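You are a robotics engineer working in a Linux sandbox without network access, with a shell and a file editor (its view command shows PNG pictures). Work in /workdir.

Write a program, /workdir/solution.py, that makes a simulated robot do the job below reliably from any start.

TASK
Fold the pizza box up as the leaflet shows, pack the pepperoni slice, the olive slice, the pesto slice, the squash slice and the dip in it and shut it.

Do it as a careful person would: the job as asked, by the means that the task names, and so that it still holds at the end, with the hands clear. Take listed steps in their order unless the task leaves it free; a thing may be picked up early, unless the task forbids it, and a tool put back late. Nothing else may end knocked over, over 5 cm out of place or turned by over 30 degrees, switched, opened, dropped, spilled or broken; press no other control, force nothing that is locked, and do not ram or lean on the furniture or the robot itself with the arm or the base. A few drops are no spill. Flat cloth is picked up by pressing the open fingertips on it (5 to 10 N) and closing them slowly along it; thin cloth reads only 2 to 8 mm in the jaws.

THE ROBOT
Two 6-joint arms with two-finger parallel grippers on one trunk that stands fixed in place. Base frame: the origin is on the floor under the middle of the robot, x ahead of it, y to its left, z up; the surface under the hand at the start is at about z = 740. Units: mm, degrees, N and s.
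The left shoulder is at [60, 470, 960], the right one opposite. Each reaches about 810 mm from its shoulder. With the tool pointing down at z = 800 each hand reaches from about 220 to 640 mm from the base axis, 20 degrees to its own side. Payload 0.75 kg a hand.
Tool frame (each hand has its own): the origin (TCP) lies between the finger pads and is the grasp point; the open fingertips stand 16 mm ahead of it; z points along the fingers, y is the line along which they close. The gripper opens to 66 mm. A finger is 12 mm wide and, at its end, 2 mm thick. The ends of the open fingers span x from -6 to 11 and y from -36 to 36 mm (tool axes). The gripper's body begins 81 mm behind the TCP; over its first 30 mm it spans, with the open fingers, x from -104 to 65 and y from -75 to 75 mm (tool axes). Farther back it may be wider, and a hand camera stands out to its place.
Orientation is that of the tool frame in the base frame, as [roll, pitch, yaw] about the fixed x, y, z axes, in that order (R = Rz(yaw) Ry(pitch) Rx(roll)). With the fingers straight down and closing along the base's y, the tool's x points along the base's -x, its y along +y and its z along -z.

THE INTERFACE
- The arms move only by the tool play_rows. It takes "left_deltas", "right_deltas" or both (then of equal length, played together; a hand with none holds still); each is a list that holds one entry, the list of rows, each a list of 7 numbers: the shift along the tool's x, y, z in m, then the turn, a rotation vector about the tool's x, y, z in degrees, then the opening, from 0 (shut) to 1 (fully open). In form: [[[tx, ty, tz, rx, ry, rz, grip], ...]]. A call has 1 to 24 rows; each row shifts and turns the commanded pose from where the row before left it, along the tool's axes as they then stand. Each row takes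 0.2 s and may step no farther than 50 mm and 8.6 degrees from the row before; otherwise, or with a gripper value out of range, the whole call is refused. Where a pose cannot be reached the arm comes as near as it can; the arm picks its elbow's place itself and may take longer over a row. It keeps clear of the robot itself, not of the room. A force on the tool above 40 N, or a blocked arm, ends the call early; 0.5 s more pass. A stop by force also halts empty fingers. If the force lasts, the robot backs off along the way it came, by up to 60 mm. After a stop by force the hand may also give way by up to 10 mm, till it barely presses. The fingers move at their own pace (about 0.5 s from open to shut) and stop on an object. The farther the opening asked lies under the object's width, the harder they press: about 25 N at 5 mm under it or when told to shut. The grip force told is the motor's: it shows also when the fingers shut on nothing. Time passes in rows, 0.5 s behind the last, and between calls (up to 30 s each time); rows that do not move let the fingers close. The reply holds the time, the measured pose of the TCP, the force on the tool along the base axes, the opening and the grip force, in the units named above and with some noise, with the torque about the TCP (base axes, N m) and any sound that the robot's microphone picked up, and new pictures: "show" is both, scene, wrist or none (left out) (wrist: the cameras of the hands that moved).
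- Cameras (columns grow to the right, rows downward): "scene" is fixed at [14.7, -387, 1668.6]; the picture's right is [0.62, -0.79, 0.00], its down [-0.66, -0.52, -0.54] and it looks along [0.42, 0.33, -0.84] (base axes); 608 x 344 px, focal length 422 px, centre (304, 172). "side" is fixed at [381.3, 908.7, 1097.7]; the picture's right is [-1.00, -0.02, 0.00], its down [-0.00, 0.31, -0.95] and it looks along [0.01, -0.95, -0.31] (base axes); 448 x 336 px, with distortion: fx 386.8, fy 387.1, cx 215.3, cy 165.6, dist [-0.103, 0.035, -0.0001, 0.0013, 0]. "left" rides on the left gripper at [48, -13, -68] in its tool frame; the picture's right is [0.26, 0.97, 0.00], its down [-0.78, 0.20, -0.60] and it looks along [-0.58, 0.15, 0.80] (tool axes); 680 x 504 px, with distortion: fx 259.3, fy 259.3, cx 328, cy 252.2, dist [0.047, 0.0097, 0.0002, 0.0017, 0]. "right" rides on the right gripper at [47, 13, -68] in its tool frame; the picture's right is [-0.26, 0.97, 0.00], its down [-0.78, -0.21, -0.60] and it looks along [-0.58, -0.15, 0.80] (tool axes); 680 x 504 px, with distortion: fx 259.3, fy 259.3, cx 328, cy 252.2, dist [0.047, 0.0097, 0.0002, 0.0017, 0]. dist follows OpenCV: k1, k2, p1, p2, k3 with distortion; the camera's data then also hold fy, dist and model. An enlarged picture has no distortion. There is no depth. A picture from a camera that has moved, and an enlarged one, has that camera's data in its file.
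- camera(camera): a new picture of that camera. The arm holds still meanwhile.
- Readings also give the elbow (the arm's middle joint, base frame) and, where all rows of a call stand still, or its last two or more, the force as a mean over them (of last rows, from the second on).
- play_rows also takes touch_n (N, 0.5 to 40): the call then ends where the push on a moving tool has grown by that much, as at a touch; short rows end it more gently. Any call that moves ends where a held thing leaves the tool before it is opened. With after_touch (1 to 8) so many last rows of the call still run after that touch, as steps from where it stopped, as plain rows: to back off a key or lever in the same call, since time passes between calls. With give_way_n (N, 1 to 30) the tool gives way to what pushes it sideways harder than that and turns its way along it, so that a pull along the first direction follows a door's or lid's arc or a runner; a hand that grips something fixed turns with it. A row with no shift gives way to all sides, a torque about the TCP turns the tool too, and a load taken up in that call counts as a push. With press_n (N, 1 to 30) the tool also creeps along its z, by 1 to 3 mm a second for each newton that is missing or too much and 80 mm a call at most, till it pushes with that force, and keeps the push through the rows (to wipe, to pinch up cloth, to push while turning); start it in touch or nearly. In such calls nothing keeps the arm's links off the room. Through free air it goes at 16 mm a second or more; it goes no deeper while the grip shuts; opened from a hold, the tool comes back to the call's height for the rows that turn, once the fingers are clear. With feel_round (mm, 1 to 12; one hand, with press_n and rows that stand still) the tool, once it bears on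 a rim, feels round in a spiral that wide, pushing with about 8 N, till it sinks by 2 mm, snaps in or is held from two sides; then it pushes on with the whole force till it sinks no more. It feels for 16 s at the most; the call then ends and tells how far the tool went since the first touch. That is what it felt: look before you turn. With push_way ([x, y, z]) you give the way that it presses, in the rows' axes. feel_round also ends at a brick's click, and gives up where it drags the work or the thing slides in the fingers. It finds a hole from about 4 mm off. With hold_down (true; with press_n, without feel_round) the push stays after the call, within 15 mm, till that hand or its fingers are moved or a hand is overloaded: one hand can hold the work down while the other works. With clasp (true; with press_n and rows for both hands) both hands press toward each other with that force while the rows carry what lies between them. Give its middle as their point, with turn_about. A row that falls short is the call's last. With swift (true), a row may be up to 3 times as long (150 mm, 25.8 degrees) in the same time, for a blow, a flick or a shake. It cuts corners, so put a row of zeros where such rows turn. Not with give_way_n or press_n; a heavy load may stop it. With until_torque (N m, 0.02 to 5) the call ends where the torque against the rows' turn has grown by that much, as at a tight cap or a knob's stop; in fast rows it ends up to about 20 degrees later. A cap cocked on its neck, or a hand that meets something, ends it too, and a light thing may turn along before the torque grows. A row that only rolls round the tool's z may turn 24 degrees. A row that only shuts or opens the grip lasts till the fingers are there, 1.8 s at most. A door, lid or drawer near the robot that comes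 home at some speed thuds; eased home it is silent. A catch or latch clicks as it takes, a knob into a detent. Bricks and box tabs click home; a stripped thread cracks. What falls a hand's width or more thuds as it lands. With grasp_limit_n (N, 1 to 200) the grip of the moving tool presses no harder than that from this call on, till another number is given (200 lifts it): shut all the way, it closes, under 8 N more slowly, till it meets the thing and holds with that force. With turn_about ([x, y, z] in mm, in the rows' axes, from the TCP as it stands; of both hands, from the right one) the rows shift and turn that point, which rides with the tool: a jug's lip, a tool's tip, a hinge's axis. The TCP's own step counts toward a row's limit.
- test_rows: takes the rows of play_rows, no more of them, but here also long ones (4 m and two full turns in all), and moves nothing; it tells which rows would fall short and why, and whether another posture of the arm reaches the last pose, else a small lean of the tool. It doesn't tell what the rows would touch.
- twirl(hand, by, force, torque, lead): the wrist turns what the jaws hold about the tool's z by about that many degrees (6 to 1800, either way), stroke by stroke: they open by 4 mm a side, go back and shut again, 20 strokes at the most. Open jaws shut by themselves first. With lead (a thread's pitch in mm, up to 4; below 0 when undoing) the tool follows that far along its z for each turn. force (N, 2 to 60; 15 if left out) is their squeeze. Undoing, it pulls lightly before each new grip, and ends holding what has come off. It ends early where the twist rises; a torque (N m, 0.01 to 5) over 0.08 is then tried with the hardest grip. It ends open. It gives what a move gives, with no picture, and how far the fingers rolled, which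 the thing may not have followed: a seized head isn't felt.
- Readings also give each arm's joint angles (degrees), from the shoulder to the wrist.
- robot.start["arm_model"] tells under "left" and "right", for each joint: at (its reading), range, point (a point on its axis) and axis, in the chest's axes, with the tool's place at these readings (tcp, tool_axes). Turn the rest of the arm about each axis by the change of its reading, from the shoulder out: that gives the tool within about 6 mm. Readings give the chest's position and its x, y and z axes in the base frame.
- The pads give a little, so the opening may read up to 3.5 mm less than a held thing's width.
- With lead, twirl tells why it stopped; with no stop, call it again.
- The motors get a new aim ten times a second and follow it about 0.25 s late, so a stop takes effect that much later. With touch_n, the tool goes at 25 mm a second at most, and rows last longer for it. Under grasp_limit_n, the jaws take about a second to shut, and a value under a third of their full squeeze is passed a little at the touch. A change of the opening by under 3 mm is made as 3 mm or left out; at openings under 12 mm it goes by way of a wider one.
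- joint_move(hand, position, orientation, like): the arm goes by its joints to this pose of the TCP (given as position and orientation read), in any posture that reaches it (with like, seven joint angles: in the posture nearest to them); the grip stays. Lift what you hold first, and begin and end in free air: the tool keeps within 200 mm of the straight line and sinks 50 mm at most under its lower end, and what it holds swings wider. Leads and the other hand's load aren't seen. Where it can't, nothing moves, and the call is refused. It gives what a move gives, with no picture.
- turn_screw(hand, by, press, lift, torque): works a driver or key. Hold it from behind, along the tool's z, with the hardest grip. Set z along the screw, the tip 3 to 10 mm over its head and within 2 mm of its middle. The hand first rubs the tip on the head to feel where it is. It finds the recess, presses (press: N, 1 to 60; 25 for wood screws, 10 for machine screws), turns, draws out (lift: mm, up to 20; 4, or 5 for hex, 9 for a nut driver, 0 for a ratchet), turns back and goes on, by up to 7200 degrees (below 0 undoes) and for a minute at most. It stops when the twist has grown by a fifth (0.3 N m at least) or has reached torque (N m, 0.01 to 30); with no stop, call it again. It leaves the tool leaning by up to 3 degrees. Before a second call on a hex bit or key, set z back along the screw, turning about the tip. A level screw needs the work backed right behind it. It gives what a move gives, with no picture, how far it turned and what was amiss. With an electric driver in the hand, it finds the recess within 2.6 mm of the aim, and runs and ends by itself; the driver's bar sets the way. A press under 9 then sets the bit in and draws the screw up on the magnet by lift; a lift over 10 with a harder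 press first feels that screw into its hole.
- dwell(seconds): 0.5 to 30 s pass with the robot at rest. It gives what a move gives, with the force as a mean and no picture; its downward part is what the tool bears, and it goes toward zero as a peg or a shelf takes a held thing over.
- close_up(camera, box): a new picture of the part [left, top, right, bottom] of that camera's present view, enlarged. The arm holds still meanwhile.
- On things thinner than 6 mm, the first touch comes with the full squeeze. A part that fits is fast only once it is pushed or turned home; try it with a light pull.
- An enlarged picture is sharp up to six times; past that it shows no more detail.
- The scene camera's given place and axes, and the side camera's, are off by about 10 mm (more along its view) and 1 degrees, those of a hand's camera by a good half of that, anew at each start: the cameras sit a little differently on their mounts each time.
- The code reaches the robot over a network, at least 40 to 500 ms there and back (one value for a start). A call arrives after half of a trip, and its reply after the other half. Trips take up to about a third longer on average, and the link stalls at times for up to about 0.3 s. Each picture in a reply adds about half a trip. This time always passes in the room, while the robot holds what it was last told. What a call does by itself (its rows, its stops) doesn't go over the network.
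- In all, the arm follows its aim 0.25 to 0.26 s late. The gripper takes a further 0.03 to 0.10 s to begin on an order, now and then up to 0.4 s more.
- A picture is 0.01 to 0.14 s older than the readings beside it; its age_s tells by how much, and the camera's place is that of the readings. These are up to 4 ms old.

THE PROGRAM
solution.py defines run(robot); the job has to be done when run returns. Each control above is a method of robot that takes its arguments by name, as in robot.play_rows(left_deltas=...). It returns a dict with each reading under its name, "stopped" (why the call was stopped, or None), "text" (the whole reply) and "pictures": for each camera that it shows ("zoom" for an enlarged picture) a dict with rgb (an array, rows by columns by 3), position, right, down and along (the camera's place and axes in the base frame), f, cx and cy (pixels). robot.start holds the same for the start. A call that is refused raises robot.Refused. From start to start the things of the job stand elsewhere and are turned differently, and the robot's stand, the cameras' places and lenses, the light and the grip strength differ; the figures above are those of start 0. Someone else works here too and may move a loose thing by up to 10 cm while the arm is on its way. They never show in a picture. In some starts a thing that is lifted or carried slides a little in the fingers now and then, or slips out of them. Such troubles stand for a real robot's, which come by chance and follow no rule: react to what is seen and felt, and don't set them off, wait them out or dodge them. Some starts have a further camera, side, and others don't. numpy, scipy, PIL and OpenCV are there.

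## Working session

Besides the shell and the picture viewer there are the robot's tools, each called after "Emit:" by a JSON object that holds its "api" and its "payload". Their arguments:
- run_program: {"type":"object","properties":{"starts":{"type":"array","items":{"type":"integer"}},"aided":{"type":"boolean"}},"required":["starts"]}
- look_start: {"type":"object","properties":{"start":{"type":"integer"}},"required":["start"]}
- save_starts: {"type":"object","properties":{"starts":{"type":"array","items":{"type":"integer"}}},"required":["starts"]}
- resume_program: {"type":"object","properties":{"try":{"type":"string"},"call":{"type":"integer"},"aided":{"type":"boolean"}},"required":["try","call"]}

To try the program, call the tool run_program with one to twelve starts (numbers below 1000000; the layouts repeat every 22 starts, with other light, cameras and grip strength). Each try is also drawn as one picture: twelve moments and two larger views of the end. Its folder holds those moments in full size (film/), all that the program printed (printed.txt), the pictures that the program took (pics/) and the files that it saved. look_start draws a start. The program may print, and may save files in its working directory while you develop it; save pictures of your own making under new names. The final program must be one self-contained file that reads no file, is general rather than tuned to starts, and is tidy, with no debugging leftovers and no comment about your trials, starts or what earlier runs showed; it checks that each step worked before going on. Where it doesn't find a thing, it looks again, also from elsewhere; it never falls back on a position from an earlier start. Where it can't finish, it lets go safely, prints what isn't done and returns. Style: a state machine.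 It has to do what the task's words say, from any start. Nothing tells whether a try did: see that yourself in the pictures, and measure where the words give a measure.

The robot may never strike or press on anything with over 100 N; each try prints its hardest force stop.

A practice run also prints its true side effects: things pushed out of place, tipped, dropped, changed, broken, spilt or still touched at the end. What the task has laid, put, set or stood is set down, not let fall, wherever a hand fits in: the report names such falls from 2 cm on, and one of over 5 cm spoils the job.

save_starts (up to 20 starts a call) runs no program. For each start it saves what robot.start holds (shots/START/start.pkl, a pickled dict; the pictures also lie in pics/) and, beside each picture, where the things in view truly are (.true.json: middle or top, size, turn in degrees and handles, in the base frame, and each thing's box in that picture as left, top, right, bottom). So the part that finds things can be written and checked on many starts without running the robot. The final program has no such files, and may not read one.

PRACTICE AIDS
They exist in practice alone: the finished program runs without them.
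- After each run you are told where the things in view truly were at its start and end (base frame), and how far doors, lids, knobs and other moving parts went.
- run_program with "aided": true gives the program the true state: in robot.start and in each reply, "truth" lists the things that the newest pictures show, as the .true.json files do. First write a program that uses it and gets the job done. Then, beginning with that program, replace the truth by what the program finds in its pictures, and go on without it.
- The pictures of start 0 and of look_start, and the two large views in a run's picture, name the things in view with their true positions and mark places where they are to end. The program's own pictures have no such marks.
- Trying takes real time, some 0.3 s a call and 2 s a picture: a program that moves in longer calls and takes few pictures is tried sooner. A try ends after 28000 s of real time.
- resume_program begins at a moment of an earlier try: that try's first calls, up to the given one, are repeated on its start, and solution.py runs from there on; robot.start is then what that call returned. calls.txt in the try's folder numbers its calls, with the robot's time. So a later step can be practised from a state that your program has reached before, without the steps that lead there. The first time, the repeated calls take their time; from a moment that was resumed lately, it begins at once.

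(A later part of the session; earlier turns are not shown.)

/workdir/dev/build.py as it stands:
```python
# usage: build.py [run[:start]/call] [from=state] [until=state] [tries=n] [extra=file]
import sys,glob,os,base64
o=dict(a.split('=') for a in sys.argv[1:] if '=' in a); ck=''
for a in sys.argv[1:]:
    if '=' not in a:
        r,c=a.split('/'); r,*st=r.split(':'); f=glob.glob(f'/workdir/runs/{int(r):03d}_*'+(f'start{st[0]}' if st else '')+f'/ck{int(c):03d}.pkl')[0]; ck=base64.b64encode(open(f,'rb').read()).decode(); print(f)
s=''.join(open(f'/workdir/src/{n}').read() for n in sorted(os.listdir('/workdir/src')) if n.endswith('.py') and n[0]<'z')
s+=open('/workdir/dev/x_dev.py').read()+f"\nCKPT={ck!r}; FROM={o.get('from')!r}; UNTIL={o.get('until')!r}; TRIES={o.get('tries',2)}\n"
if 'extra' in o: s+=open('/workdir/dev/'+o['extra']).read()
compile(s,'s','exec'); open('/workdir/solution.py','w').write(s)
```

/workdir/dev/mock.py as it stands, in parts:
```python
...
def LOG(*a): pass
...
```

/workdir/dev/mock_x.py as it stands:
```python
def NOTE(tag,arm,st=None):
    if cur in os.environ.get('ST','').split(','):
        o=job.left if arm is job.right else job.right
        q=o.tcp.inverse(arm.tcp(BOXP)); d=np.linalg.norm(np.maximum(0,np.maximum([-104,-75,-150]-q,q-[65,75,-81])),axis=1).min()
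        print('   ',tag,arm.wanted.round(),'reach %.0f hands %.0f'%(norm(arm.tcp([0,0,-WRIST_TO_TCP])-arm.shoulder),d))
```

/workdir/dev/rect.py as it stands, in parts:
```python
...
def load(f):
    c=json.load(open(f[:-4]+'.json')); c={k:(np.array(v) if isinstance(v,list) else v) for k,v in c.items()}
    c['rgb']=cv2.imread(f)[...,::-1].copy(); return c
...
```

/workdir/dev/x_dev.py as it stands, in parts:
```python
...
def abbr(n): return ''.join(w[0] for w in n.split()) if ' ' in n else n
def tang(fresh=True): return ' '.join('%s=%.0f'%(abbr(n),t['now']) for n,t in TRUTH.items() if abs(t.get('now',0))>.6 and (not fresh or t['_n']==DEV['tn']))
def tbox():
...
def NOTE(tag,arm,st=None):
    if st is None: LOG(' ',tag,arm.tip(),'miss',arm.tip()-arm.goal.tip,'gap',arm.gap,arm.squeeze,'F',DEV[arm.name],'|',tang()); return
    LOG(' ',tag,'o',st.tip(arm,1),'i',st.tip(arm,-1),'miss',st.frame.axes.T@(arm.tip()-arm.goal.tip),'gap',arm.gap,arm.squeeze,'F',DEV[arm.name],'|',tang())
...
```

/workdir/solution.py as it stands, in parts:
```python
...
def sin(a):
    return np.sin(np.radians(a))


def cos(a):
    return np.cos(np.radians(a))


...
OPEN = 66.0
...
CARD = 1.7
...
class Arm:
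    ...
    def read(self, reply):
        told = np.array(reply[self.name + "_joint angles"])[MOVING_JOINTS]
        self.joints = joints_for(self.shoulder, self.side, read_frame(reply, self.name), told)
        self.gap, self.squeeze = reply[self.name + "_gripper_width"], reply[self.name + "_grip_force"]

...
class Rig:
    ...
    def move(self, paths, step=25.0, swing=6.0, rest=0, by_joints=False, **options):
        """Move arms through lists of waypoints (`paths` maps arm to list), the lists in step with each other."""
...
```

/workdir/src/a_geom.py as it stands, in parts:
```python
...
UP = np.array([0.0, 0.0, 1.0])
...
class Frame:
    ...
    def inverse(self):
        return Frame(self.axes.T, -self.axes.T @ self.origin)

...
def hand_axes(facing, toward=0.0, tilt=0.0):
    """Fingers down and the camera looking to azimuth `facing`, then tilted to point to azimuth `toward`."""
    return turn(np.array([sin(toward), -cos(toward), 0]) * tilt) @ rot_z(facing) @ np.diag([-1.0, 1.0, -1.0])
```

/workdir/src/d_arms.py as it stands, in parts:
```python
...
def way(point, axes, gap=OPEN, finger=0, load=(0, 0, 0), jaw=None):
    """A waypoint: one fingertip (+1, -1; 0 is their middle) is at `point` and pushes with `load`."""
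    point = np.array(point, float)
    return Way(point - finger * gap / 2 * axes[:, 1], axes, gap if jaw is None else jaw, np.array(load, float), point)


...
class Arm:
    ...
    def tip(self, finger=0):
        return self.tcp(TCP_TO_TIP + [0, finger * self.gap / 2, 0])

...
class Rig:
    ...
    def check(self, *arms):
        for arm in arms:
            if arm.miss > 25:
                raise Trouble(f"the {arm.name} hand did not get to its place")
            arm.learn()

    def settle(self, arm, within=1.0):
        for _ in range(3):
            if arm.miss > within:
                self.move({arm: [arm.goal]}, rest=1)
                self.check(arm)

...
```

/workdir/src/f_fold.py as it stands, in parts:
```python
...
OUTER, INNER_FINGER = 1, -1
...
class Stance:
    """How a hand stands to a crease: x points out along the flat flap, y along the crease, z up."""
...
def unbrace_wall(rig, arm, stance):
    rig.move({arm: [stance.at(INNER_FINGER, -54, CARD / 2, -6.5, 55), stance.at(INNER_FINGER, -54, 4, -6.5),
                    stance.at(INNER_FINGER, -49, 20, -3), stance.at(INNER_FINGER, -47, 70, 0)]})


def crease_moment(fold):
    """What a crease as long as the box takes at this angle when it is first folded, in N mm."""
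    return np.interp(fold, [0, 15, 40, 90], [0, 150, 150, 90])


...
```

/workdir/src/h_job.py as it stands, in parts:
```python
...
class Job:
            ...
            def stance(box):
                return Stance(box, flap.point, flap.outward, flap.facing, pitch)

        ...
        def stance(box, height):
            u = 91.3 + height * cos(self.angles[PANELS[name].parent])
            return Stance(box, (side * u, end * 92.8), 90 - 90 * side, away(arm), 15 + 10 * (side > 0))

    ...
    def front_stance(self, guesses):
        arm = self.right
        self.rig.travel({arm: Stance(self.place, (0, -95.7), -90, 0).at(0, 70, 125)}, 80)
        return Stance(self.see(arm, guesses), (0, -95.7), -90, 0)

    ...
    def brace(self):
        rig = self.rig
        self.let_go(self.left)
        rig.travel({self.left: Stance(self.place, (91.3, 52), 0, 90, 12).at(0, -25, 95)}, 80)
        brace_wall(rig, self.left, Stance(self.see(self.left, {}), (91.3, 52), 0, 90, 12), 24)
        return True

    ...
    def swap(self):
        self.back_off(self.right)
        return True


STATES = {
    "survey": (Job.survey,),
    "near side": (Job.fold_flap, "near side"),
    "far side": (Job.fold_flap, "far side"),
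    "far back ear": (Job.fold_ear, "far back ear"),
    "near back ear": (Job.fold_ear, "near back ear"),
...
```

```bash
cd /workdir; python3 - <<'E'
import json,glob
f=sorted(glob.glob('shots/8/pics/*scene*.true.json')+glob.glob('shots/8/*scene*.true.json'))
print(f)
d=json.load(open(f[0]))
for t in (d if isinstance(d,list) else d.get('things',d)): print(json.dumps(t)[:330])
E
ls runs/029_start8 runs/029_start8/* | head -50; cat runs/029_start8/log.txt | cut -c1-230
```

```text
['shots/8/pics/000_scene.true.json']
{"name": "pizza box", "centre": [355.0, 49.0, 741.0], "size": [182.0, 191.0, 2.0], "yaw": 3.0, "tilt": 0, "foot_top_z": [740.0, 742.0], "box": [277, 164, 353, 222]}
{"name": "pepperoni slice", "centre": [326.0, -290.0, 759.0], "size": [52.0, 70.0, 18.0], "yaw": -89.0, "tilt": 0, "foot_top_z": [750.0, 768.0], "box": [347, 119, 365, 133]}
{"name": "pizza box inside", "top": [355.0, 50.0, 742.0], "size": [156.0, 156.0], "yaw": 3.0}
{"name": "olive slice", "centre": [332.0, -380.0, 759.0], "size": [52.0, 70.0, 18.0], "yaw": -88.0, "tilt": 0, "foot_top_z": [750.0, 768.0], "box": [360, 108, 369, 119]}
{"name": "pesto slice", "centre": [434.0, -284.0, 759.0], "size": [52.0, 70.0, 18.0], "yaw": -84.0, "tilt": 0, "foot_top_z": [750.0, 768.0], "box": [315, 115, 336, 128]}
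{"name": "squash slice", "centre": [440.0, -374.0, 759.0], "size": [52.0, 70.0, 18.0], "yaw": -88.0, "tilt": 0, "foot_top_z": [750.0, 768.0], "box": [321, 102, 342, 115]}
{"name": "dip", "centre": [539.0, -323.0, 760.0], "size": [51.0, 51.0, 21.0], "yaw": -87.0, "tilt": 0, "foot_top_z": [750.0, 771.0], "box": [297, 104, 310, 115]}
{"name": "pizza box left front ear", "centre": [245.0, -78.0, 741.0], "handles": [[256.0, -100.0, 741.0]], "moves": "turns", "axis": [-1.0, -0.05, 0.0], "pivot": [243.0, -49.0, 741.0], "now": -0.0, "shut_open": [90.0, 0.0], "box": [354, 164, 370, 179]}
{"name": "pizza box front wall", "centre": [361.0, -72.0, 741.0], "moves": "turns", "axis": [-1.0, -0.05, 0.0], "pivot": [360.0, -47.0, 741.0], "now": -0.0, "shut_open": [90.0, 0.0], "box": [298, 154, 356, 175]}
{"name": "pizza box left side", "centre": [239.0, 44.0, 741.0], "moves": "turns", "axis": [-0.05, 1.0, 0.0], "pivot": [264.0, 45.0, 741.0], "now": 0.0, "shut_open": [90.0, 0.0], "box": [338, 176, 368, 225]}
{"name": "pizza box wall top", "centre": [362.0, -100.0, 741.0], "moves": "turns", "axis": [-1.0, -0.05, 0.0], "pivot": [362.0, -97.0, 741.0], "now": -0.0, "shut_open": [90.0, 0.0], "box": [304, 153, 355, 165]}
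{"name": "pizza box inner wall", "centre": [363.0, -128.0, 741.0], "handles": [[364.0, -145.0, 741.0]], "moves": "turns", "axis": [-1.0, -0.05, 0.0], "pivot": [362.0, -103.0, 741.0], "now": -0.0, "shut_open": [90.0, 0.0], "box": [305, 145, 357, 164]}
{"name": "pizza box right front ear", "centre": [477.0, -68.0, 741.0], "handles": [[474.0, -91.0, 741.0]], "moves": "turns", "axis": [-1.0, -0.05, 0.0], "pivot": [477.0, -38.0, 741.0], "now": -0.0, "shut_open": [90.0, 0.0], "box": [284, 151, 303, 164]}
{"name": "pizza box right side", "centre": [472.0, 54.0, 741.0], "moves": "turns", "axis": [0.05, -1.0, 0.0], "pivot": [447.0, 53.0, 741.0], "now": 0.0, "shut_open": [90.0, 0.0], "box": [261, 161, 298, 205]}
{"name": "pizza box left back ear", "centre": [234.0, 164.0, 741.0], "handles": [[243.0, 185.0, 741.0]], "moves": "turns", "axis": [1.0, 0.05, 0.0], "pivot": [234.0, 136.0, 741.0], "now": 0.0, "shut_open": [90.0, 0.0], "box": [334, 221, 356, 242]}
{"name": "pizza box back wall", "centre": [350.0, 170.0, 741.0], "moves": "turns", "axis": [1.0, 0.05, 0.0], "pivot": [351.0, 144.0, 741.0], "now": -0.0, "shut_open": [90.0, 0.0], "box": [270, 206, 338, 237]}
runs/029_start8/calls.txt
runs/029_start8/ck291.pkl
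runs/029_start8/ck313.pkl
runs/029_start8/film.png
runs/029_start8/log.txt
runs/029_start8/printed.txt
runs/029_start8/solution.py
runs/029_start8/v293.jpg
runs/029_start8/v293.pkl
runs/029_start8/v313.jpg
runs/029_start8/v313.pkl

runs/029_start8:
calls.txt
ck291.pkl
ck313.pkl
film
film.png
log.txt
pics
printed.txt
solution.py
v293.jpg
v293.pkl
v313.jpg
v313.pkl

runs/029_start8/film:
00_617s.png
01_617s.png
02_617s.png
03_650s.png
04_650s.png
05_650s.png
06_650s.png
07_650s.png
08_650s.png
09_674s.png
10_674s.png
11_674s.png

runs/029_start8/pics:
344_right.json
344_right.png
365_right.json
365_right.png
[291] STATE inner wall t=641
[293]  see r 46 47 [401.8  66.9] -0.3 fs=78 ns=80 fbe=87 ffe=90 nbe=90 nfe=91 iw=10 wt=5 fw=43 | T ([404.0, 65.0], 0.0, 0) nbe=84 ns=92 iw=9 wt=6 fw=43 nfe=91 fbe=84 ffe=90
[294]   wrap o [143.4  -0.   86.4] i [ 82.3  -0.5 108.1] miss [-1.  -0.3 -1.5] gap 64.9 0.1 F [10.  8. -4.] | nbe=84 ns=92 iw=9 wt=6 fw=43 nfe=91 fbe=84 fs=82
[295]   wrap o [144.5  -0.4  44.1] i [83.5 -0.6 66.2] miss [ 0.2 -0.5  0.5] gap 64.9 0.1 F [2. 1. 5.] | nbe=84 ns=92 iw=9 wt=6 fw=43 nfe=91 fbe=84 ffe=90
[296]   wrap o [58.3 -0.1 48.6] i [-2.7 -0.1 70.5] miss [-0.4 -0.1 -0.9] gap 64.8 0.1 F [ -8. -10.   2.] | nbe=84 ns=92 iw=11 wt=9 fw=90 nfe=91 fbe=84 ffe=90
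[297]   wrap o [48.5  0.2 44. ] i [-12.   -0.   66.2] miss [-1.3  0.1 -2.4] gap 64.4 0.0 F [ -7. -14.   4.] | nbe=84 ns=92 iw=20 wt=26 fw=91 nfe=91 fbe=84 ffe=93
[298]   wrap o [44.  -0.2 38.7] i [-17.1  -0.3  60.8] miss [-0.3 -0.3 -2.1] gap 64.9 0.0 F [ -6. -12.   7.] | nbe=84 ns=92 iw=20 wt=46 fw=91 nfe=91 fbe=84 ffe=96
[299]   wrap o [42.4 -0.3 33.6] i [-19.1  -0.3  55.6] miss [ 2.8 -0.3 -0.7] gap 65.3 0.1 F [-5. -8. 10.] | nbe=84 ns=92 iw=20 wt=61 fw=91 nfe=91 fbe=84 ffe=97
[300]   wrap o [40.4  0.8 25.8] i [-21.1   0.7  47.7] miss [3.6 0.8 0.1] gap 65.3 0.5 F [-6. -9. 11.] | nbe=84 ns=92 iw=41 wt=68 fw=90 nfe=91 fbe=84 ffe=95
[301]   wrap o [41.   1.3 21.8] i [-21.1   1.6  42.5] miss [1.6 1.5 2.2] gap 65.5 1.2 F [-7. -8.  8.] | nbe=84 ns=92 iw=53 wt=70 fw=90 nfe=91 fbe=84 ffe=93
[302]   wrap o [33.4  2.9 19.1] i [-17.4   4.1  31. ] miss [14.6  3.5 -7.8] gap 52.2 2.1 F [-3. -2.  5.] | nbe=84 ns=92 iw=74 wt=76 fw=88 nfe=91 fbe=84 ffe=89
[303]   wrap o [26.2  3.2 21.4] i [-11.9   3.8  28.6] miss [12.3  3.5 -5. ] gap 38.8 1.9 F [-8. -6.  4.] | nbe=84 ns=92 iw=87 wt=77 fw=89 nfe=90 fbe=84 ffe=90
[304]   wrap o [18.4  3.3 23.8] i [-8.9  3.9 27.3] miss [ 8.7  3.6 -3.3] gap 27.5 3.3 F [-5. -4.  1.] | nbe=84 ns=92 iw=96 wt=76 fw=89 nfe=90 fbe=84 ffe=90
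[305]   wrap o [16.9  3.  26. ] i [-8.4  3.4 27.6] miss [ 6.2  3.2 -0.6] gap 25.3 2.9 F [-0.  5.  3.] | nbe=84 ns=92 iw=98 wt=75 fw=89 nfe=90 fbe=84 ffe=90
[306]   home o [ 2.   1.  28.5] i [-7.4  1.  28.5] miss [0.5 1.  0.5] gap 9.4 8.9 F [4. 4. 7.] | nbe=84 ns=92 iw=103 wt=72 fw=90 nfe=90 fbe=84 ffe=90
[307]   wipe o [ 2.5  1.1 23.3] i [-7.5  1.1 23.3] miss [ 0.6  1.1 -0.7] gap 10.0 11.6 F [-2. -4. 15.] | nbe=84 ns=92 iw=104 wt=71 fw=90 nfe=90 fbe=84 ffe=90
[308]   wipe o [ 2.3  0.4 15. ] i [-6.9  0.5 15. ] miss [ 0.8  0.5 -5. ] gap 9.2 8.8 F [ 3.  4. 12.] | nbe=84 ns=92 iw=107 wt=71 fw=90 nfe=90 fbe=84 ffe=90
[309]   wipe o [ 2.  -0.1 14. ] i [-5.1 -0.1 14. ] miss [ 1.6 -0.1 -2. ] gap 7.1 16.3 F [-3. -6. 17.] | nbe=84 ns=92 iw=109 wt=71 fw=90 nfe=90 fbe=84 ffe=90
[310]   home o [ 1.8  0.  14.1] i [-5.   0.  14.1] miss [ 1.5  0.  -1.9] gap 6.8 25.9 F [-1. -4.  3.] | nbe=84 ns=92 iw=109 wt=71 fw=90 nfe=90 fbe=84 ffe=90
[313]  see r 115 115 [403.7  70.5] -0.7 fs=78 ns=80 fbe=87 ffe=90 nbe=90 nfe=91 iw=73 wt=35 fw=45 | T ([404.0, 64.0], -1.0, 0) nbe=84 ns=92 iw=64 wt=42 fw=51 nfe=90 fbe=84 ffe=88
[313] END inner wall False nbe=84 ns=92 iw=64 wt=42 fw=51 nfe=90 fbe=84 ffe=88 fs=82 ([404.0, 64.0], -1.0, 0)
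[313] lag [[-0.12, -0.95, -0.41, 0.23, 0.06, -0.24], [0.09, 0.73, 0.34, 0.13, 0.19, 0.14]] [[0.08, -0.73, -0.44, 0.08, -0.29, 0.02], [0.07, 0.62, 0.39, 0.14, 0.12, 0.16]]
```

```bash
cd /workdir; awk '/^def roll_inner_wall/,/^# -----/' runs/029_start8/solution.py; awk '/def brace\(self\)/,/def swap/' runs/029_start8/solution.py
```

```text
def roll_inner_wall(rig, arm, stance, start):
    """Push the inner wall over the top and down with the inner finger, and squeeze it home."""
    def at(front, top, inner, radius, roll, clear=0.0, lift=0.0):
        angles = np.cumsum([front, top, inner])
        normal = np.array([-sin(angles[2]), 0, cos(angles[2])])
        x, _, z = [50.5, 5.8, radius] @ np.stack([cos(angles), 0 * angles, sin(angles)], 1) - (1 + clear) * normal
        x += 2 * np.clip((200 - angles[2]) / 40, 0, 1)
        gap = np.clip((8 - x) / cos(roll), 14, OPEN) if inner > 25 else OPEN
        moment = crease_moment(inner) if inner > 25 else 20 if top < 10 else crease_moment(top) * radius / (radius + 5)
        return stance.at(INNER_FINGER, x, z + lift, roll, gap, normal * (clear == 0) * moment / radius)

    stages = ((90, 8, 10, 16, 20), (92, 20, 18, 16, 20), (92, 40, 20, 16, 20), (92, 60, 20, 17, 20),
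              (92, 80, 22, 18, 20), (91, 98, 24, 19, 18),
              (90, 98, 35, 20, 15), (90, 98, 48, 21, 12), (90, 95, 60, 22, 8), (90, 92, 75, 23, 4))
    outside = 50.5 * cos(start[0]) + 57 * cos(sum(start)) + 16
    path = [stance.at(INNER_FINGER, outside, z, 20) for z in (110, 66)] + [at(*stage) for stage in stages]
    for k in range(len(path)):
        rig.move({arm: path[k:k + 1]}, step=10)
        NOTE("wrap", arm, stance)
    rig.move({arm: [stance.at(OUTER, CARD / 2, 28, 0, 8, jaw=0)]}, rest=6, grasp_limit_n=10)
    NOTE("home", arm, stance)
    for z in (24, 20, 16):
        rig.move({arm: [stance.at(OUTER, CARD / 2, z, 0, 8, (0, 0, -14), jaw=0)]})
        NOTE("wipe", arm, stance)
    rig.move({arm: [stance.at(OUTER, CARD / 2, 16, 0, 8, jaw=0)]}, rest=4, grasp_limit_n=25)
    NOTE("home", arm, stance)
    rig.move({arm: [stance.at(0, -3, 16, 0, 30)] * 2 + [stance.at(0, -3, 80, 0, 30)]})


def square_wall(rig, arm, stance):
    """Push a side wall upright, so that it settles as steeply as its crease allows."""
    rig.travel({arm: stance.at(OUTER, 24, 62, 0, 60)}, 80)
    rig.move({arm: [stance.at(OUTER, 22, 30, 0, 60), stance.at(OUTER, -1.5, 30, 0, 60, (-1.5, 0, 0))]}, step=15)
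    NOTE("square", arm, stance)
    rig.move({arm: [stance.at(OUTER, 18, 30, 0, 60), stance.at(OUTER, 18, 70, 0, 60)]}, step=10)


# ------------------------------------------------------------------ the job
    def brace(self):
        rig = self.rig
        square_wall(rig, self.right, Stance(self.place, (91.3, -50), 0, -90, 25))
        rig.travel({self.right: Stance(self.place, (0, -95.7), -90, 0).at(0, 70, 125)}, 80)
        self.let_go(self.left)
        rig.travel({self.left: Stance(self.place, (-91.3, 40), 180, 90, 15).at(0, -25, 95)}, 80)
        brace_wall(rig, self.left, Stance(self.see(self.left, {}), (-91.3, 40), 180, 90, 15), HOLD_N)
        return True

    def tuck_inner_wall(self):
        rig = self.rig
        near = Stance(self.front_stance({}).frame, (0, -25), 0, 90)
        roll_inner_wall(rig, self.right, near, [self.angles[name] for name in ("front wall", "wall top", "inner wall")])
        self.front_stance({"front wall": [90, 50], "wall top": [90, 50], "inner wall": [90, 50]})
        return self.angles["front wall"] > 80

    def swap(self):
```

```bash
cd /workdir; python3 - <<'E'
import re
old=open('runs/029_start8/solution.py').read()
roll=old[old.index('def roll_inner_wall'):old.index('def square_wall')]
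s=open('src/f_fold.py').read()
print('square_wall' in s)
s=s[:s.index('def roll_inner_wall')]+roll+old[old.index('def square_wall'):old.index('# ------------------------------------------------------------------ the job')]
open('src/f_fold.py','w').write(s)
h=open('src/h_job.py').read()
h=h[:h.index('    def brace(self)')]+old[old.index('    def brace(self)'):old.index('    def swap(self)')]+h[h.index('    def swap(self)'):]
open('src/h_job.py','w').write(h)
d=open('dev/x_dev.py').read()
d=d.replace("' '.join('%s=%.0f'%(abbr(n),t['now'])","' '.join('%s=%.4g'%(abbr(n),t['now'])")
open('dev/x_dev.py','w').write(d)
E
cat > dev/x1.py <<'E'

def roll_only(rig, arm, stance, start):
    def at(front, top, inner, radius, roll, clear=0.0, lift=0.0):
        angles = np.cumsum([front, top, inner])
        normal = np.array([-sin(angles[2]), 0, cos(angles[2])])
        x, _, z = [50.5, 5.8, radius] @ np.stack([cos(angles), 0 * angles, sin(angles)], 1) - (1 + clear) * normal
        x += 2 * np.clip((200 - angles[2]) / 40, 0, 1)
        gap = np.clip((8 - x) / cos(roll), 14, OPEN) if inner > 25 else OPEN
        moment = crease_moment(inner) if inner > 25 else 20 if top < 10 else crease_moment(top) * radius / (radius + 5)
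        return stance.at(INNER_FINGER, x, z + lift, roll, gap, normal * (clear == 0) * moment / radius)
    stages = ((90, 8, 10, 16, 20), (92, 20, 18, 16, 20), (92, 40, 20, 16, 20), (92, 60, 20, 17, 20),
              (92, 80, 22, 18, 20), (91, 98, 24, 19, 18),
              (90, 98, 35, 20, 15), (90, 98, 48, 21, 12), (90, 95, 60, 22, 8), (90, 92, 75, 23, 4))
    outside = 50.5 * cos(start[0]) + 57 * cos(sum(start)) + 16
    path = [stance.at(INNER_FINGER, outside, z, 20) for z in (110, 66)] + [at(*stage) for stage in stages]
    for k in range(len(path)):
        rig.move({arm: path[k:k + 1]}, step=10)
    NOTE("wrap", arm, stance)
    rig.move({arm: [stance.at(OUTER, CARD / 2, 28, 0, 8, jaw=0)]}, rest=6, grasp_limit_n=10)
    NOTE("home", arm, stance)

def exp1(self):
    rig=self.rig; arm=self.right
    st = Stance(self.front_stance({}).frame, (0, -25), 0, 90)
    roll_only(rig, arm, st, [self.angles[name] for name in ("front wall", "wall top", "inner wall")])
    rig.move({arm: [st.at(OUTER, CARD / 2, 28, 0, 8, jaw=0)]}, rest=3, grasp_limit_n=6); NOTE('light',arm,st)
    rig.move({arm: [st.at(OUTER, CARD / 2, 41, 0, 8, (0,0,7), jaw=0)]}, step=4, rest=1); NOTE('up',arm,st)
    rig.move({arm: [st.at(OUTER, CARD / 2, 41, 0, 8, jaw=0)]}, rest=4, grasp_limit_n=25); NOTE('hard',arm,st)
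    for roll in (-6,-12,-18,-24):
        rig.move({arm: [st.at(OUTER, CARD / 2, 41, roll, 8, (0,0,-5), jaw=0)]}, swing=3, rest=1); NOTE('roll%d'%roll,arm,st)
    rig.move({arm: [st.at(OUTER, CARD / 2, 41, -24, 8, (0,0,-5), jaw=0)]}, rest=3, grasp_limit_n=8); NOTE('soft',arm,st)
    rig.move({arm: [st.at(0, -3, 41, -20, 30)] * 2 + [st.at(0, -3, 80, 0, 30)]}); NOTE('off',arm,st)
    return True
STATES['inner wall']=(exp1,)
E
cd dev; python3 build.py 28/291 extra=x1.py
```

```text
False
/workdir/runs/028_start8/ck291.pkl
```

Emit:
{"api": "resume_program", "payload": {"try": "028_start8", "call": 291, "aided": true}}

```text
start 8: the program ran to its end; ended at 676 s after 22 calls; force stops 1, the hardest at 48 N; side effects: pizza front is still touched; pizza inner is still touched; picture: runs/033_start8/film.png
truly, at the start (base frame, mm): pizza box middle [355.0, 49.0, 741.0], turned 3.0 degrees; pepperoni slice middle [326.0, -290.0, 759.0], turned -89.0 degrees; pizza box inside top [355.0, 50.0, 742.0], turned 3.0 degrees; olive slice middle [332.0, -380.0, 759.0], turned -88.0 degrees; pesto slice middle [434.0, -284.0, 759.0], turned -84.0 degrees; squash slice middle [440.0, -374.0, 759.0], turned -88.0 degrees; dip middle [539.0, -323.0, 760.0], turned -87.0 degrees; pizza box left front ear middle [245.0, -78.0, 741.0], turned to -0.0 degrees (shut 90.0, open 0.0); pizza box front wall middle [361.0, -72.0, 741.0], turned to -0.0 degrees (shut 90.0, open 0.0); pizza box left side middle [239.0, 44.0, 741.0], turned to 0.0 degrees (shut 90.0, open 0.0); pizza box wall top middle [362.0, -100.0, 741.0], turned to -0.0 degrees (shut 90.0, open 0.0); pizza box inner wall middle [363.0, -128.0, 741.0], turned to -0.0 degrees (shut 90.0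, open 0.0); pizza box right front ear middle [477.0, -68.0, 741.0], turned to -0.0 degrees (shut 90.0, open 0.0); pizza box right side middle [472.0, 54.0, 741.0], turned to 0.0 degrees (shut 90.0, open 0.0); pizza box left back ear middle [234.0, 164.0, 741.0], turned to 0.0 degrees (shut 90.0, open 0.0); pizza box back wall middle [350.0, 170.0, 741.0], turned to -0.0 degrees (shut 90.0, open 0.0)
truly, at the end (base frame, mm): pizza box middle [411.0, 61.0, 761.0], turned -1.0 degrees; pepperoni slice middle [326.0, -290.0, 759.0], turned -89.0 degrees; pizza box inside top [411.0, 63.0, 762.0], turned -1.0 degrees; olive slice middle [332.0, -380.0, 759.0], turned -88.0 degrees; pesto slice middle [434.0, -284.0, 759.0], turned -84.0 degrees; squash slice middle [440.0, -374.0, 759.0], turned -88.0 degrees; dip middle [539.0, -323.0, 760.0], turned -87.0 degrees; pizza box wall top middle [409.0, -19.0, 831.0], turned to 58.3 degrees (shut 90.0, open 0.0); pizza box inner wall middle [409.0, -21.0, 807.0], turned to 121.2 degrees (shut 90.0, open 0.0); pizza box front wall middle [409.0, -27.0, 805.0], turned to 90.5 degrees (shut 90.0, open 0.0); pizza box left front ear middle [348.0, -23.0, 804.0], turned to 90.0 degrees (shut 90.0, open 0.0); pizza box left side middle [320.0, 68.0, 786.0], turned to 91.1 degrees (shut 90.0, open 0.0); pizza box left back ear middle [350.0, 161.0, 766.0], turned to 84.9 degrees (shut 90.0, open 0.0); pizza box right front ear middle [472.0, -25.0, 805.0], turned to 90.0 degrees (shut 90.0, open 0.0); pizza box back wall middle [413.0, 180.0, 742.0], turned to 10.9 degrees (shut 90.0, open 0.0); pizza box right back ear middle [477.0, 159.0, 767.0], turned to 84.1 degrees (shut 90.0, open 0.0)
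truly, parts that move: pizza box left front ear turns from 90 (shut) to 0 (open) degrees: -0 at the start, -0 to 91.4 on the way, 90 at the end; pizza box front wall turns from 90 (shut) to 0 (open) degrees: -0 at the start, -0 to 90.7 on the way, 90.5 at the end; pizza box left side turns from 90 (shut) to 0 (open) degrees: 0 at the start, 0 to 91.7 on the way, 91.1 at the end; pizza box wall top turns from 90 (shut) to 0 (open) degrees: -0 at the start, -0 to 77.3 on the way, 58.3 at the end; pizza box inner wall turns from 90 (shut) to 0 (open) degrees: -0 at the start, -0 to 121.2 on the way, 121.2 at the end; pizza box right front ear turns from 90 (shut) to 0 (open) degrees: -0 at the start, -0 to 96.6 on the way, 90 at the end; pizza box right side turns from 90 (shut) to 0 (open) degrees: 0 at the start, 0 to 82.4 on the way, 82.4 at the end; pizza box left back ear turns from 90 (shut) to 0 (open) degrees: 0 at the start, 0 to 84.9 on the way, 84.9 at the end
EXC inner wall Trouble('a move was cut short: stopped in row 4 (left hand): the force on the tool passed its limit at 48 N (the readings are from after the stop); the commanded pose is now the measured one')
calls 313 nbe=84.9 ns=91.1 iw=121.2 bw=11 wt=58.3 fw=90.5 nfe=90 fbe=84.1 ffe=90 fs=82.4
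```

```bash
cd /workdir; cat $(ls -d runs/* | tail -1)/log.txt | cut -c1-230
```

```text
[291] STATE inner wall t=641
[293]  see r 46 47 [402.   66.9] -0.3 fs=78 ns=80 fbe=87 ffe=90 nbe=90 nfe=91 iw=10 wt=5 fw=43 | T ([404.0, 65.0], 0.0, 0) nbe=84.5 ns=91.7 iw=8.6 wt=6.5 fw=43.2 nfe=91.4 fbe=84.1 ffe=90
[305]   wrap o [14.4  2.2 26.7] i [-8.5  2.6 28.1] miss [4.9 2.4 0. ] gap 23.0 3.5 F [-8. -5.  2.] | nbe=84.5 ns=91.5 iw=93.7 wt=77 fw=89.1 nfe=89.6 fbe=84.1 ffe=89.6
[306]   home o [ 2.6  0.4 28.4] i [-7.4  0.4 28.4] miss [0.8 0.4 0.4] gap 10.0 8.0 F [-11. -17.   5.] | nbe=84.5 ns=91.7 iw=100.4 wt=73.1 fw=89.4 nfe=89.6 fbe=84.1 ffe=89.9
[307]   light o [ 2.2  0.5 28.4] i [-6.5  0.5 28.4] miss [1.  0.5 0.4] gap 8.7 14.1 F [ -7. -13.   5.] | nbe=84.5 ns=91.7 iw=105.1 wt=70.8 fw=89.8 nfe=89.6 fbe=84.1 ffe=90.2
[308]   up o [ 1.4  0.7 34. ] i [-5.9  0.7 33.9] miss [ 0.9  0.7 -7. ] gap 7.3 9.7 F [  4.   3. -19.] | nbe=84.5 ns=91.7 iw=110.3 bw=1.6 wt=69.7 fw=89.9 nfe=89.6 fbe=84.1 ffe=90
[309]   hard o [ 2.5 -1.3 30.1] i [-4.5 -1.2 30. ] miss [  2.2  -1.3 -10.9] gap 7.0 24.7 F [-2. -5. -6.] | nbe=84.5 ns=91.7 iw=110.5 wt=69.6 fw=89.9 nfe=89.6 fbe=84.1 ffe=89.6
[310]   roll-6 o [ 3.8 -1.4 31. ] i [-3.9 -1.3 30.1] miss [  3.1  -1.4 -10. ] gap 7.7 26.5 F [-13. -18.  -1.] | nbe=84.5 ns=91.7 iw=110.4 wt=69.8 fw=90.1 nfe=89.7 fbe=84.1 ffe=89.7
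[311]   roll-12 o [ 4.3 -0.9 31.2] i [-4.3 -0.8 29.4] miss [ 3.  -0.8 -9.9] gap 8.8 30.0 F [-14. -24.   1.] | nbe=84.5 ns=91.7 iw=110.4 wt=69.7 fw=90.3 nfe=89.8 fbe=84.1 ffe=89.8
[312]   roll-18 o [ 2.4  2.2 40.3] i [-6.8  2.2 37.4] miss [ 0.8  2.2 -0.9] gap 9.7 30.2 F [-14. -24.  -3.] | nbe=84.5 ns=91.5 iw=111 bw=3 wt=69 fw=90.5 nfe=90 fbe=84.1 ffe=90
[313]   TEXT ['stops so far: 1, the hardest at 48 N', 'stopped in row 4 (left hand): the force on the tool passed its limit at 48 N (the readings are from after the stop); the commanded pose is now the measured one']
[313] [('run', 1159), ('exp1', 1202), ('move', 553), ('play', 570)] Trouble('a move was cut short: stopped in row 4 (left hand): the force on the tool passed its limit at 48 N (the readings are from after the stop); the commanded 
[313] lag [[-0.12, -0.95, -0.41, 0.23, 0.06, -0.24], [0.09, 0.73, 0.34, 0.13, 0.19, 0.14]] [[-0.03, -0.96, -0.14, 0.06, -0.48, -0.17], [0.07, 0.64, 0.39, 0.14, 0.13, 0.16]]
```

```bash
cd /workdir; python3 - <<'E'
s=open('dev/x1.py').read()
s=s[:s.index('def exp1')]+'''def exp1(self):
    rig=self.rig; arm=self.right; left=self.left
    front=self.front_stance({}).frame
    st = Stance(front, (0, -25), 0, 90)
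    roll_only(rig, arm, st, [self.angles[name] for name in ("front wall", "wall top", "inner wall")])
    rig.move({arm: [st.at(0, -3.5, 28, 0, 14)]}, rest=3); NOTE('loose',arm,st)
    st = Stance(front, (0, 42), 0, 90, 15)
    rig.move({arm: [st.at(0, -3.5, 20, 0, 14)]}, step=12, rest=1); NOTE('slid',arm,st)
    rig.move({arm: [st.at(0, -2.8, 20, 0, 7, jaw=0)]}, rest=8, grasp_limit_n=20); NOTE('hard',arm,st)
    rig.move({arm: [st.at(0, -2.8, 20, 0, 7, jaw=0)]}, rest=4, grasp_limit_n=7); NOTE('soft',arm,st)
    box=self.place
    unbrace_wall(rig, left, Stance(box, (-91.3, 40), 180, 90, 15)); NOTE('unbraced',arm,st)
    def top(z,f=0,v=-91): return way(box([-58,v,z]), box.axes@hand_axes(90,0,25), 4, load=-f*UP, jaw=3)
    rig.move({left:[top(80,v=30),top(80),top(62)]},step=25,rest=1); rig.check(left); rig.settle(left)
    def N(t): LOG(t,box.inverse(left.tip()),DEV['left']); NOTE(t,arm,st)
    N('above')
    for f in (5,12,20,28):
        rig.move({left:[top(53.5,f)]},step=4,rest=2); N('press%d'%f)
    rig.move({arm: [st.at(0, -2.8, 20, 0, 7, jaw=0)]}, rest=6, grasp_limit_n=25); N('hard')
    rig.move({arm: [st.at(0, -2.8, 20, 0, 9)]}, rest=6); N('gap9')
    rig.move({arm: [st.at(0, -2.8, 20, 0, 25)]}, rest=4); N('open')
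    rig.move({left:[top(53),top(75)]},step=10,rest=2); N('off')
    return True
STATES['inner wall']=(exp1,)
'''
open('dev/x1.py','w').write(s)
E
cd dev; python3 build.py 28/291 extra=x1.py; cat mock.py | head -60
```

```text
/workdir/runs/028_start8/ck291.pkl
exec(open('off.py').read())
import itertools
def NOTE(*a): pass
def LOG(*a): pass
def SEEN(*a): pass
s=start_of(8)
class R:
    start=s
    class Refused(Exception): pass
    dwell=staticmethod(lambda **k:None)
BODY=np.array([[x,y,z] for x,Y in((-104,25),(-60,25),(-25,75),(0,75),(25,75),(65,75),(65,0)) for y in(-Y,0,Y) for z in(-81,-111)],float)
BOXP=np.array([[x,y,z] for x in np.linspace(-104,65,8) for y in np.linspace(-75,75,7) for z in(-81,-111,-150)],float)
stat={}
def rec(k,v,mx=True):
    d=stat.setdefault(cur,{}); d[k]=(max if mx else min)(d.get(k,v),v)
aim0=Arm.aim
def aim(self,t):
    p=aim0(self,t); self.joints=self.wanted; self.gap=max(t.jaw,56 if t.load[2]<-15 and t.jaw<60 else 0); self.squeeze=10
    rec('miss',norm(self.tip()-t.tip)); rec('reach'+self.name[0],norm(self.tcp([0,0,-WRIST_TO_TCP])-self.shoulder)); rec('q6',abs(self.wanted[5])); rec('q5',abs(self.wanted[4]),False)
    b=self.tcp(BODY); rec('xmin',b[:,0].min(),False); rec('xmax',b[:,0].max()); rec('zmin',b[:,2].min()-740,False)
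    o=job.left if self is job.right else job.right
    q=o.tcp.inverse(self.tcp(BOXP)); d=np.linalg.norm(np.maximum(0,np.maximum([-104,-75,-150]-q,q-[65,75,-81])),axis=1).min(); rec('hands',d,False)
    return p
Arm.aim=aim
def play(self,poses,rest,options):
    n=len(next(iter(poses.values())))-1+rest; d=stat.setdefault(cur,{}); d['rows']=d.get('rows',0)+n
    for a,p in poses.items(): a.command=p[-1][0]
    return {'text':''}
Rig.play=play; Arm.learn=lambda s:None
def see(self,arm,guesses):
    self.angles.update({k:v[0]+5*(0<v[0]<7) for k,v in guesses.items()}); return self.place
Job.see=see
Rig.take=lambda s,r:r
def drag(self,arm,spot,goal):
    self.place=corrected(goal,[0,0,float(sys.argv[3]) if len(sys.argv)>3 else 0,float(sys.argv[1]),float(sys.argv[2]),0]); return True
Job.drag=drag
job=Job(R); cur='init'
for a in(job.left,job.right): w=station(a,*PARKED); a.wanted=a.solve(w); a.aim(w)
job.place=corrected(BLANK_STATION,[0,0,float(sys.argv[3]) if len(sys.argv)>3 else 0,float(sys.argv[1]),float(sys.argv[2]),0])
if os.path.exists('mock_x.py'): exec(open('mock_x.py').read())
for cur in list(STATES)[1:]:
    ok=STATES[cur][0](job,*STATES[cur][1:]); print('%-15s'%cur,ok,' '.join('%s=%.0f'%kv for kv in stat.get(cur,{}).items()))
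```

Emit:
{"api": "resume_program", "payload": {"try": "028_start8", "call": 291, "aided": true}}

```text
start 8: the program ran to its end; ended at 698 s after 32 calls; force stops 0; side effects: none; picture: runs/034_start8/film.png
truly, at the start (base frame, mm): pizza box middle [355.0, 49.0, 741.0], turned 3.0 degrees; pepperoni slice middle [326.0, -290.0, 759.0], turned -89.0 degrees; pizza box inside top [355.0, 50.0, 742.0], turned 3.0 degrees; olive slice middle [332.0, -380.0, 759.0], turned -88.0 degrees; pesto slice middle [434.0, -284.0, 759.0], turned -84.0 degrees; squash slice middle [440.0, -374.0, 759.0], turned -88.0 degrees; dip middle [539.0, -323.0, 760.0], turned -87.0 degrees; pizza box left front ear middle [245.0, -78.0, 741.0], turned to -0.0 degrees (shut 90.0, open 0.0); pizza box front wall middle [361.0, -72.0, 741.0], turned to -0.0 degrees (shut 90.0, open 0.0); pizza box left side middle [239.0, 44.0, 741.0], turned to 0.0 degrees (shut 90.0, open 0.0); pizza box wall top middle [362.0, -100.0, 741.0], turned to -0.0 degrees (shut 90.0, open 0.0); pizza box inner wall middle [363.0, -128.0, 741.0], turned to -0.0 degrees (shut 90.0, open 0.0); pizza box right front ear middle [477.0, -68.0, 741.0], turned to -0.0 degrees (shut 90.0, open 0.0); pizza box right side middle [472.0, 54.0, 741.0], turned to 0.0 degrees (shut 90.0, open 0.0); pizza box left back ear middle [234.0, 164.0, 741.0], turned to 0.0 degrees (shut 90.0, open 0.0); pizza box back wall middle [350.0, 170.0, 741.0], turned to -0.0 degrees (shut 90.0, open 0.0)
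truly, at the end (base frame, mm): pizza box middle [423.0, 72.0, 741.0], turned 6.0 degrees; pepperoni slice middle [326.0, -290.0, 759.0], turned -89.0 degrees; pizza box inside top [423.0, 73.0, 743.0], turned 6.0 degrees; olive slice middle [332.0, -380.0, 759.0], turned -88.0 degrees; pesto slice middle [434.0, -284.0, 759.0], turned -84.0 degrees; squash slice middle [440.0, -374.0, 759.0], turned -88.0 degrees; dip middle [539.0, -323.0, 760.0], turned -87.0 degrees; pizza box left front ear middle [369.0, -26.0, 768.0], turned to 91.5 degrees (shut 90.0, open 0.0); pizza box inner wall middle [434.0, -35.0, 799.0], turned to 54.9 degrees (shut 90.0, open 0.0); pizza box wall top middle [436.0, -56.0, 783.0], turned to 43.2 degrees (shut 90.0, open 0.0); pizza box right front ear middle [498.0, -14.0, 770.0], turned to 90.0 degrees (shut 90.0, open 0.0); pizza box front wall middle [435.0, -40.0, 761.0], turned to 49.5 degrees (shut 90.0, open 0.0); pizza box left side middle [331.0, 62.0, 767.0], turned to 86.7 degrees (shut 90.0, open 0.0); pizza box right side middle [517.0, 81.0, 766.0], turned to 82.5 degrees (shut 90.0, open 0.0); pizza box left back ear middle [349.0, 160.0, 768.0], turned to 84.5 degrees (shut 90.0, open 0.0); pizza box right back ear middle [480.0, 173.0, 770.0], turned to 84.1 degrees (shut 90.0, open 0.0)
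truly, parts that move: pizza box left front ear turns from 90 (shut) to 0 (open) degrees: -0 at the start, -0 to 92.7 on the way, 91.5 at the end; pizza box front wall turns from 90 (shut) to 0 (open) degrees: -0 at the start, -0 to 90.7 on the way, 49.5 at the end; pizza box left side turns from 90 (shut) to 0 (open) degrees: 0 at the start, 0 to 91.7 on the way, 86.7 at the end; pizza box wall top turns from 90 (shut) to 0 (open) degrees: -0 at the start, -0 to 77.8 on the way, 43.2 at the end; pizza box inner wall turns from 90 (shut) to 0 (open) degrees: -0 at the start, -0 to 96.8 on the way, 54.9 at the end; pizza box right front ear turns from 90 (shut) to 0 (open) degrees: -0 at the start, -0 to 96.6 on the way, 90 at the end; pizza box right side turns from 90 (shut) to 0 (open) degrees: 0 at the start, 0 to 89.7 on the way, 82.5 at the end; pizza box left back ear turns from 90 (shut) to 0 (open) degrees: 0 at the start, 0 to 84.5 on the way, 84.5 at the end
calls 323 nbe=84.5 ns=86.7 iw=54.9 wt=43.2 fw=49.5 nfe=91.5 fbe=84.1 ffe=90 fs=82.5
```

```bash
cd /workdir; cat $(ls -d runs/* | tail -1)/log.txt | cut -c1-230
```

```text
[291] STATE inner wall t=641
[293]  see r 46 47 [402.   66.9] -0.3 fs=78 ns=80 fbe=87 ffe=90 nbe=90 nfe=91 iw=10 wt=5 fw=43 | T ([404.0, 65.0], 0.0, 0) nbe=84.5 ns=91.7 iw=8.6 wt=6.5 fw=43.2 nfe=91.4 fbe=84.1 ffe=90
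[305]   wrap o [18.8  3.2 25.6] i [-9.4  3.7 27.4] miss [ 6.7  3.5 -0.9] gap 28.2 3.2 F [-8. -5.  2.] | nbe=84.5 ns=91.5 iw=92.6 wt=77.7 fw=89 nfe=89.6 fbe=84.1 ffe=89.7
[306]   home o [ 1.6 -1.1 29.3] i [-10.6  -1.1  29.3] miss [-1.3 -1.1  1.3] gap 12.2 6.1 F [-4. -7.  6.] | nbe=84.5 ns=91.7 iw=96.8 wt=71.8 fw=89.6 nfe=89.6 fbe=84.1 ffe=90.3
[307]   loose o [ 1.6 -0.8 29.1] i [-11.5  -0.8  29.1] miss [-1.4 -0.8  1.1] gap 13.1 4.8 F [ -8. -13.   4.] | nbe=84.5 ns=91.7 iw=95.9 wt=70.5 fw=89.3 nfe=89.6 fbe=84.1 ffe=90
[308]   slid o [ -1.5   0.7 107.8] i [-16.    0.7 109.5] miss [-5.2  0.7 88.6] gap 14.6 0.0 F [0. 0. 2.] | nbe=84.5 ns=91.7 iw=54.9 wt=42.9 fw=51.1 nfe=89.6 fbe=84.1 ffe=88.7
[309]   hard o [ -8.    0.9 107.8] i [ -8.    0.9 107.8] miss [-5.2  0.9 87.8] gap 0.0 22.5 F [-1. -2.  1.] | nbe=84.5 ns=91.7 iw=54.9 wt=42.9 fw=51.1 nfe=89.6 fbe=84.1 ffe=88.7
[310]   soft o [ -7.9   0.9 107.5] i [ -7.9   0.9 107.5] miss [-5.1  0.9 87.5] gap 0.0 21.4 F [-2. -3.  2.] | nbe=84.5 ns=91.7 iw=54.9 wt=42.9 fw=51.1 nfe=89.6 fbe=84.1 ffe=88.7
[311]   unbraced o [ -7.3   0.4 104. ] i [ -7.3   0.4 104. ] miss [-4.5  0.4 84. ] gap 0.0 22.0 F [4. 4. 1.] | nbe=84.5 ns=86.7 iw=54.8 wt=42.9 fw=50.8 nfe=89.6 ffe=88.7 fs=82.4
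[315] above [-57.8 -89.6  60.5] [ 2. -3.  4.]
[315]   above o [ -6.8   0.4 103.2] i [ -6.8   0.4 103.2] miss [-4.   0.4 83.2] gap 0.0 21.8 F [3. 2. 1.] | nbe=84.5 ns=86.5 iw=62.2 wt=48.2 fw=51.3 nfe=89.6 fbe=84.1 ffe=88.7 fs=82.2
[316] press5 [-58.8 -89.9  51.8] [-2.  5. 10.]
[316]   press5 o [ -6.7   0.4 103.1] i [ -6.7   0.4 103.1] miss [-3.9  0.4 83.1] gap 0.0 22.2 F [3. 2. 0.] | nbe=84.5 ns=89.9 iw=69.7 wt=50.5 fw=50.4 nfe=90.7 fbe=84.1 ffe=92.2 fs=89.6
[317] press12 [-58.8 -89.9  51.5] [ 1. -4. 16.]
[317]   press12 o [ -6.6   0.5 103. ] i [ -6.6   0.5 103. ] miss [-3.8  0.5 83. ] gap 0.0 22.1 F [2. 3. 2.] | nbe=84.5 ns=89.9 iw=69.8 wt=50.5 fw=50.4 nfe=90.7 fbe=84.1 ffe=92.2 fs=89.7
[318] press20 [-58.9 -90.   51.4] [ 4. -9. 23.]
[318]   press20 o [ -6.6   0.5 103. ] i [ -6.6   0.5 103. ] miss [-3.8  0.5 83. ] gap 0.0 21.9 F [2. 1. 0.] | nbe=84.5 ns=89.9 iw=69.8 wt=50.5 fw=50.4 nfe=91 fbe=84.1 ffe=92.3 fs=89.7
[319] press28 [-59.4 -89.7  51.4] [ 3. -7. 30.]
[319]   press28 o [ -6.5   0.5 102.9] i [ -6.5   0.5 102.9] miss [-3.7  0.5 82.9] gap 0.0 22.1 F [1. 2. 0.] | nbe=84.5 ns=89.9 iw=69.8 wt=50.5 fw=50.4 nfe=91.4 fbe=84.1 ffe=92.7 fs=89.7
[320] hard [-59.4 -89.4  51.4] [ 4. -7. 30.]
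[320]   hard o [ -6.5   0.6 102.8] i [ -6.5   0.6 102.8] miss [-3.7  0.6 82.8] gap 0.0 22.2 F [2. 1. 0.] | nbe=84.5 ns=90 iw=69.8 wt=50.5 fw=50.4 nfe=91.8 fbe=84.1 ffe=93.3 fs=89.7
[321] gap9 [-59.3 -89.1  51.3] [ 3. -7. 31.]
[321]   gap9 o [ 0.1 -1.3 91.7] i [-9.8 -1.3 92.7] miss [-2.1 -1.3 72.2] gap 10.0 0.0 F [15. 15. -2.] | nbe=84.5 ns=90.1 iw=69.9 wt=50.5 fw=50.5 nfe=92.3 fbe=84.1 ffe=94.1 fs=89.7
[322] open [-59.6 -89.1  51.3] [ 2. -7. 32.]
[322]   open o [  6.4   1.  104.2] i [-18.5   0.8 106.9] miss [-3.2  0.9 85.6] gap 25.0 0.0 F [-8. -8.  0.] | nbe=84.5 ns=90.1 iw=69.9 wt=50.5 fw=50.5 nfe=92.7 fbe=84.1 ffe=94.7 fs=89.7
[323] off [-58.6 -90.7  74.7] [ 1. -1. -8.]
[323]   off o [  6.4   1.4 105.7] i [-18.5   1.1 108.4] miss [-3.2  1.3 87. ] gap 25.0 0.0 F [-10.  -9.   0.] | nbe=84.5 ns=86.7 iw=54.9 wt=43.2 fw=49.5 nfe=91.5 fbe=84.1 ffe=90 fs=82.5
[323] END inner wall True nbe=84.5 ns=86.7 iw=54.9 wt=43.2 fw=49.5 nfe=91.5 fbe=84.1 ffe=90 fs=82.5 ([423.0, 72.0], 6.0, 0)
[323] lag [[-0.13, -1.19, 0.02, 0.15, -0.03, -0.19], [0.09, 0.73, 0.32, 0.13, 0.19, 0.14]] [[-0.03, -0.96, -0.14, 0.06, -0.48, -0.17], [0.07, 0.64, 0.39, 0.14, 0.13, 0.16]]
```

```bash
cd /workdir
python3 - <<'E'
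s=open('dev/x1.py').read()
s=s[:s.index('def exp1')]+'''def exp1(self):
    rig=self.rig; arm=self.right; left=self.left
    front=self.front_stance({}).frame
    st = Stance(front, (0, -25), 0, 90)
    roll_only(rig, arm, st, [self.angles.get(name,0) for name in ("front wall", "wall top", "inner wall")])
    rig.move({arm: [st.at(0, -3.5, 28, 0, 14)]}, rest=3); NOTE('loose',arm,st)
    st = Stance(front, (0, 12), 0, 90, 0)
    rig.move({arm: [st.at(0, -3.5, 20, 0, 14)]}, step=12, rest=1); NOTE('slid',arm,st)
    rig.move({arm: [st.at(0, -2.8, 20, 0, 7, jaw=0)]}, rest=8, grasp_limit_n=20); NOTE('hard',arm,st)
    rig.move({arm: [st.at(0, -2.8, 20, 0, 7, jaw=0)]}, rest=4, grasp_limit_n=7); NOTE('soft',arm,st)
    box=self.place
    unbrace_wall(rig, left, Stance(box, (-91.3, 40), 180, 90, 15)); NOTE('unbraced',arm,st)
    def top(z,f=0,v=-92.5): return way(box([-70,v,z+2.9]), box.axes@hand_axes(135,-45,35), 4, load=-f*UP, jaw=3)
    rig.move({left:[top(80,v=10),top(80),top(62)]},step=25,rest=1); rig.check(left); rig.settle(left)
    def N(t): LOG(t,box.inverse(left.tip()),DEV['left']); NOTE(t,arm,st)
    N('above')
    for f in (5,12,20,28):
        rig.move({left:[top(53.5,f)]},step=4,rest=2); N('press%d'%f)
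    rig.move({arm: [st.at(0, -2.8, 20, 0, 7, jaw=0)]}, rest=6, grasp_limit_n=25); N('hard')
    rig.move({arm: [st.at(0, -2.8, 20, 0, 9)]}, rest=6); N('gap9')
    rig.move({arm: [st.at(0, -2.8, 20, 0, 25)]}, rest=4); N('open')
    rig.move({left:[top(53),top(75)]},step=10,rest=2); N('off')
    return True
STATES['inner wall']=(exp1,)
'''
open('dev/x1.py','w').write(s)
m=open('dev/mock.py').read()
m=m.replace("if os.path.exists('mock_x.py'): exec(open('mock_x.py').read())","DEV={'left':0,'right':0}\nif os.environ.get('X'): exec(open(os.environ['X']).read())\nif os.path.exists('mock_x.py'): exec(open('mock_x.py').read())")
open('dev/mock.py','w').write(m)
E
cd dev; cat mock_x.py; X=x1.py python3 mock.py 0 0 | tail -3
```

```text
def NOTE(tag,arm,st=None):
    if cur in os.environ.get('ST','').split(','):
        o=job.left if arm is job.right else job.right
        q=o.tcp.inverse(arm.tcp(BOXP)); d=np.linalg.norm(np.maximum(0,np.maximum([-104,-75,-150]-q,q-[65,75,-81])),axis=1).min()
        print('   ',tag,arm.wanted.round(),'reach %.0f hands %.0f'%(norm(arm.tcp([0,0,-WRIST_TO_TCP])-arm.shoulder),d))
front wall      True miss=0 reachr=571 q6=139 q5=33 xmin=258 xmax=509 zmin=33 hands=14 rows=107
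brace           True miss=0 reachr=585 q6=128 q5=35 xmin=260 xmax=562 zmin=58 hands=61 rows=72 reachl=446
inner wall      True miss=0 reachr=572 q6=174 q5=11 xmin=201 xmax=520 zmin=69 hands=0 rows=136 reachl=445
```

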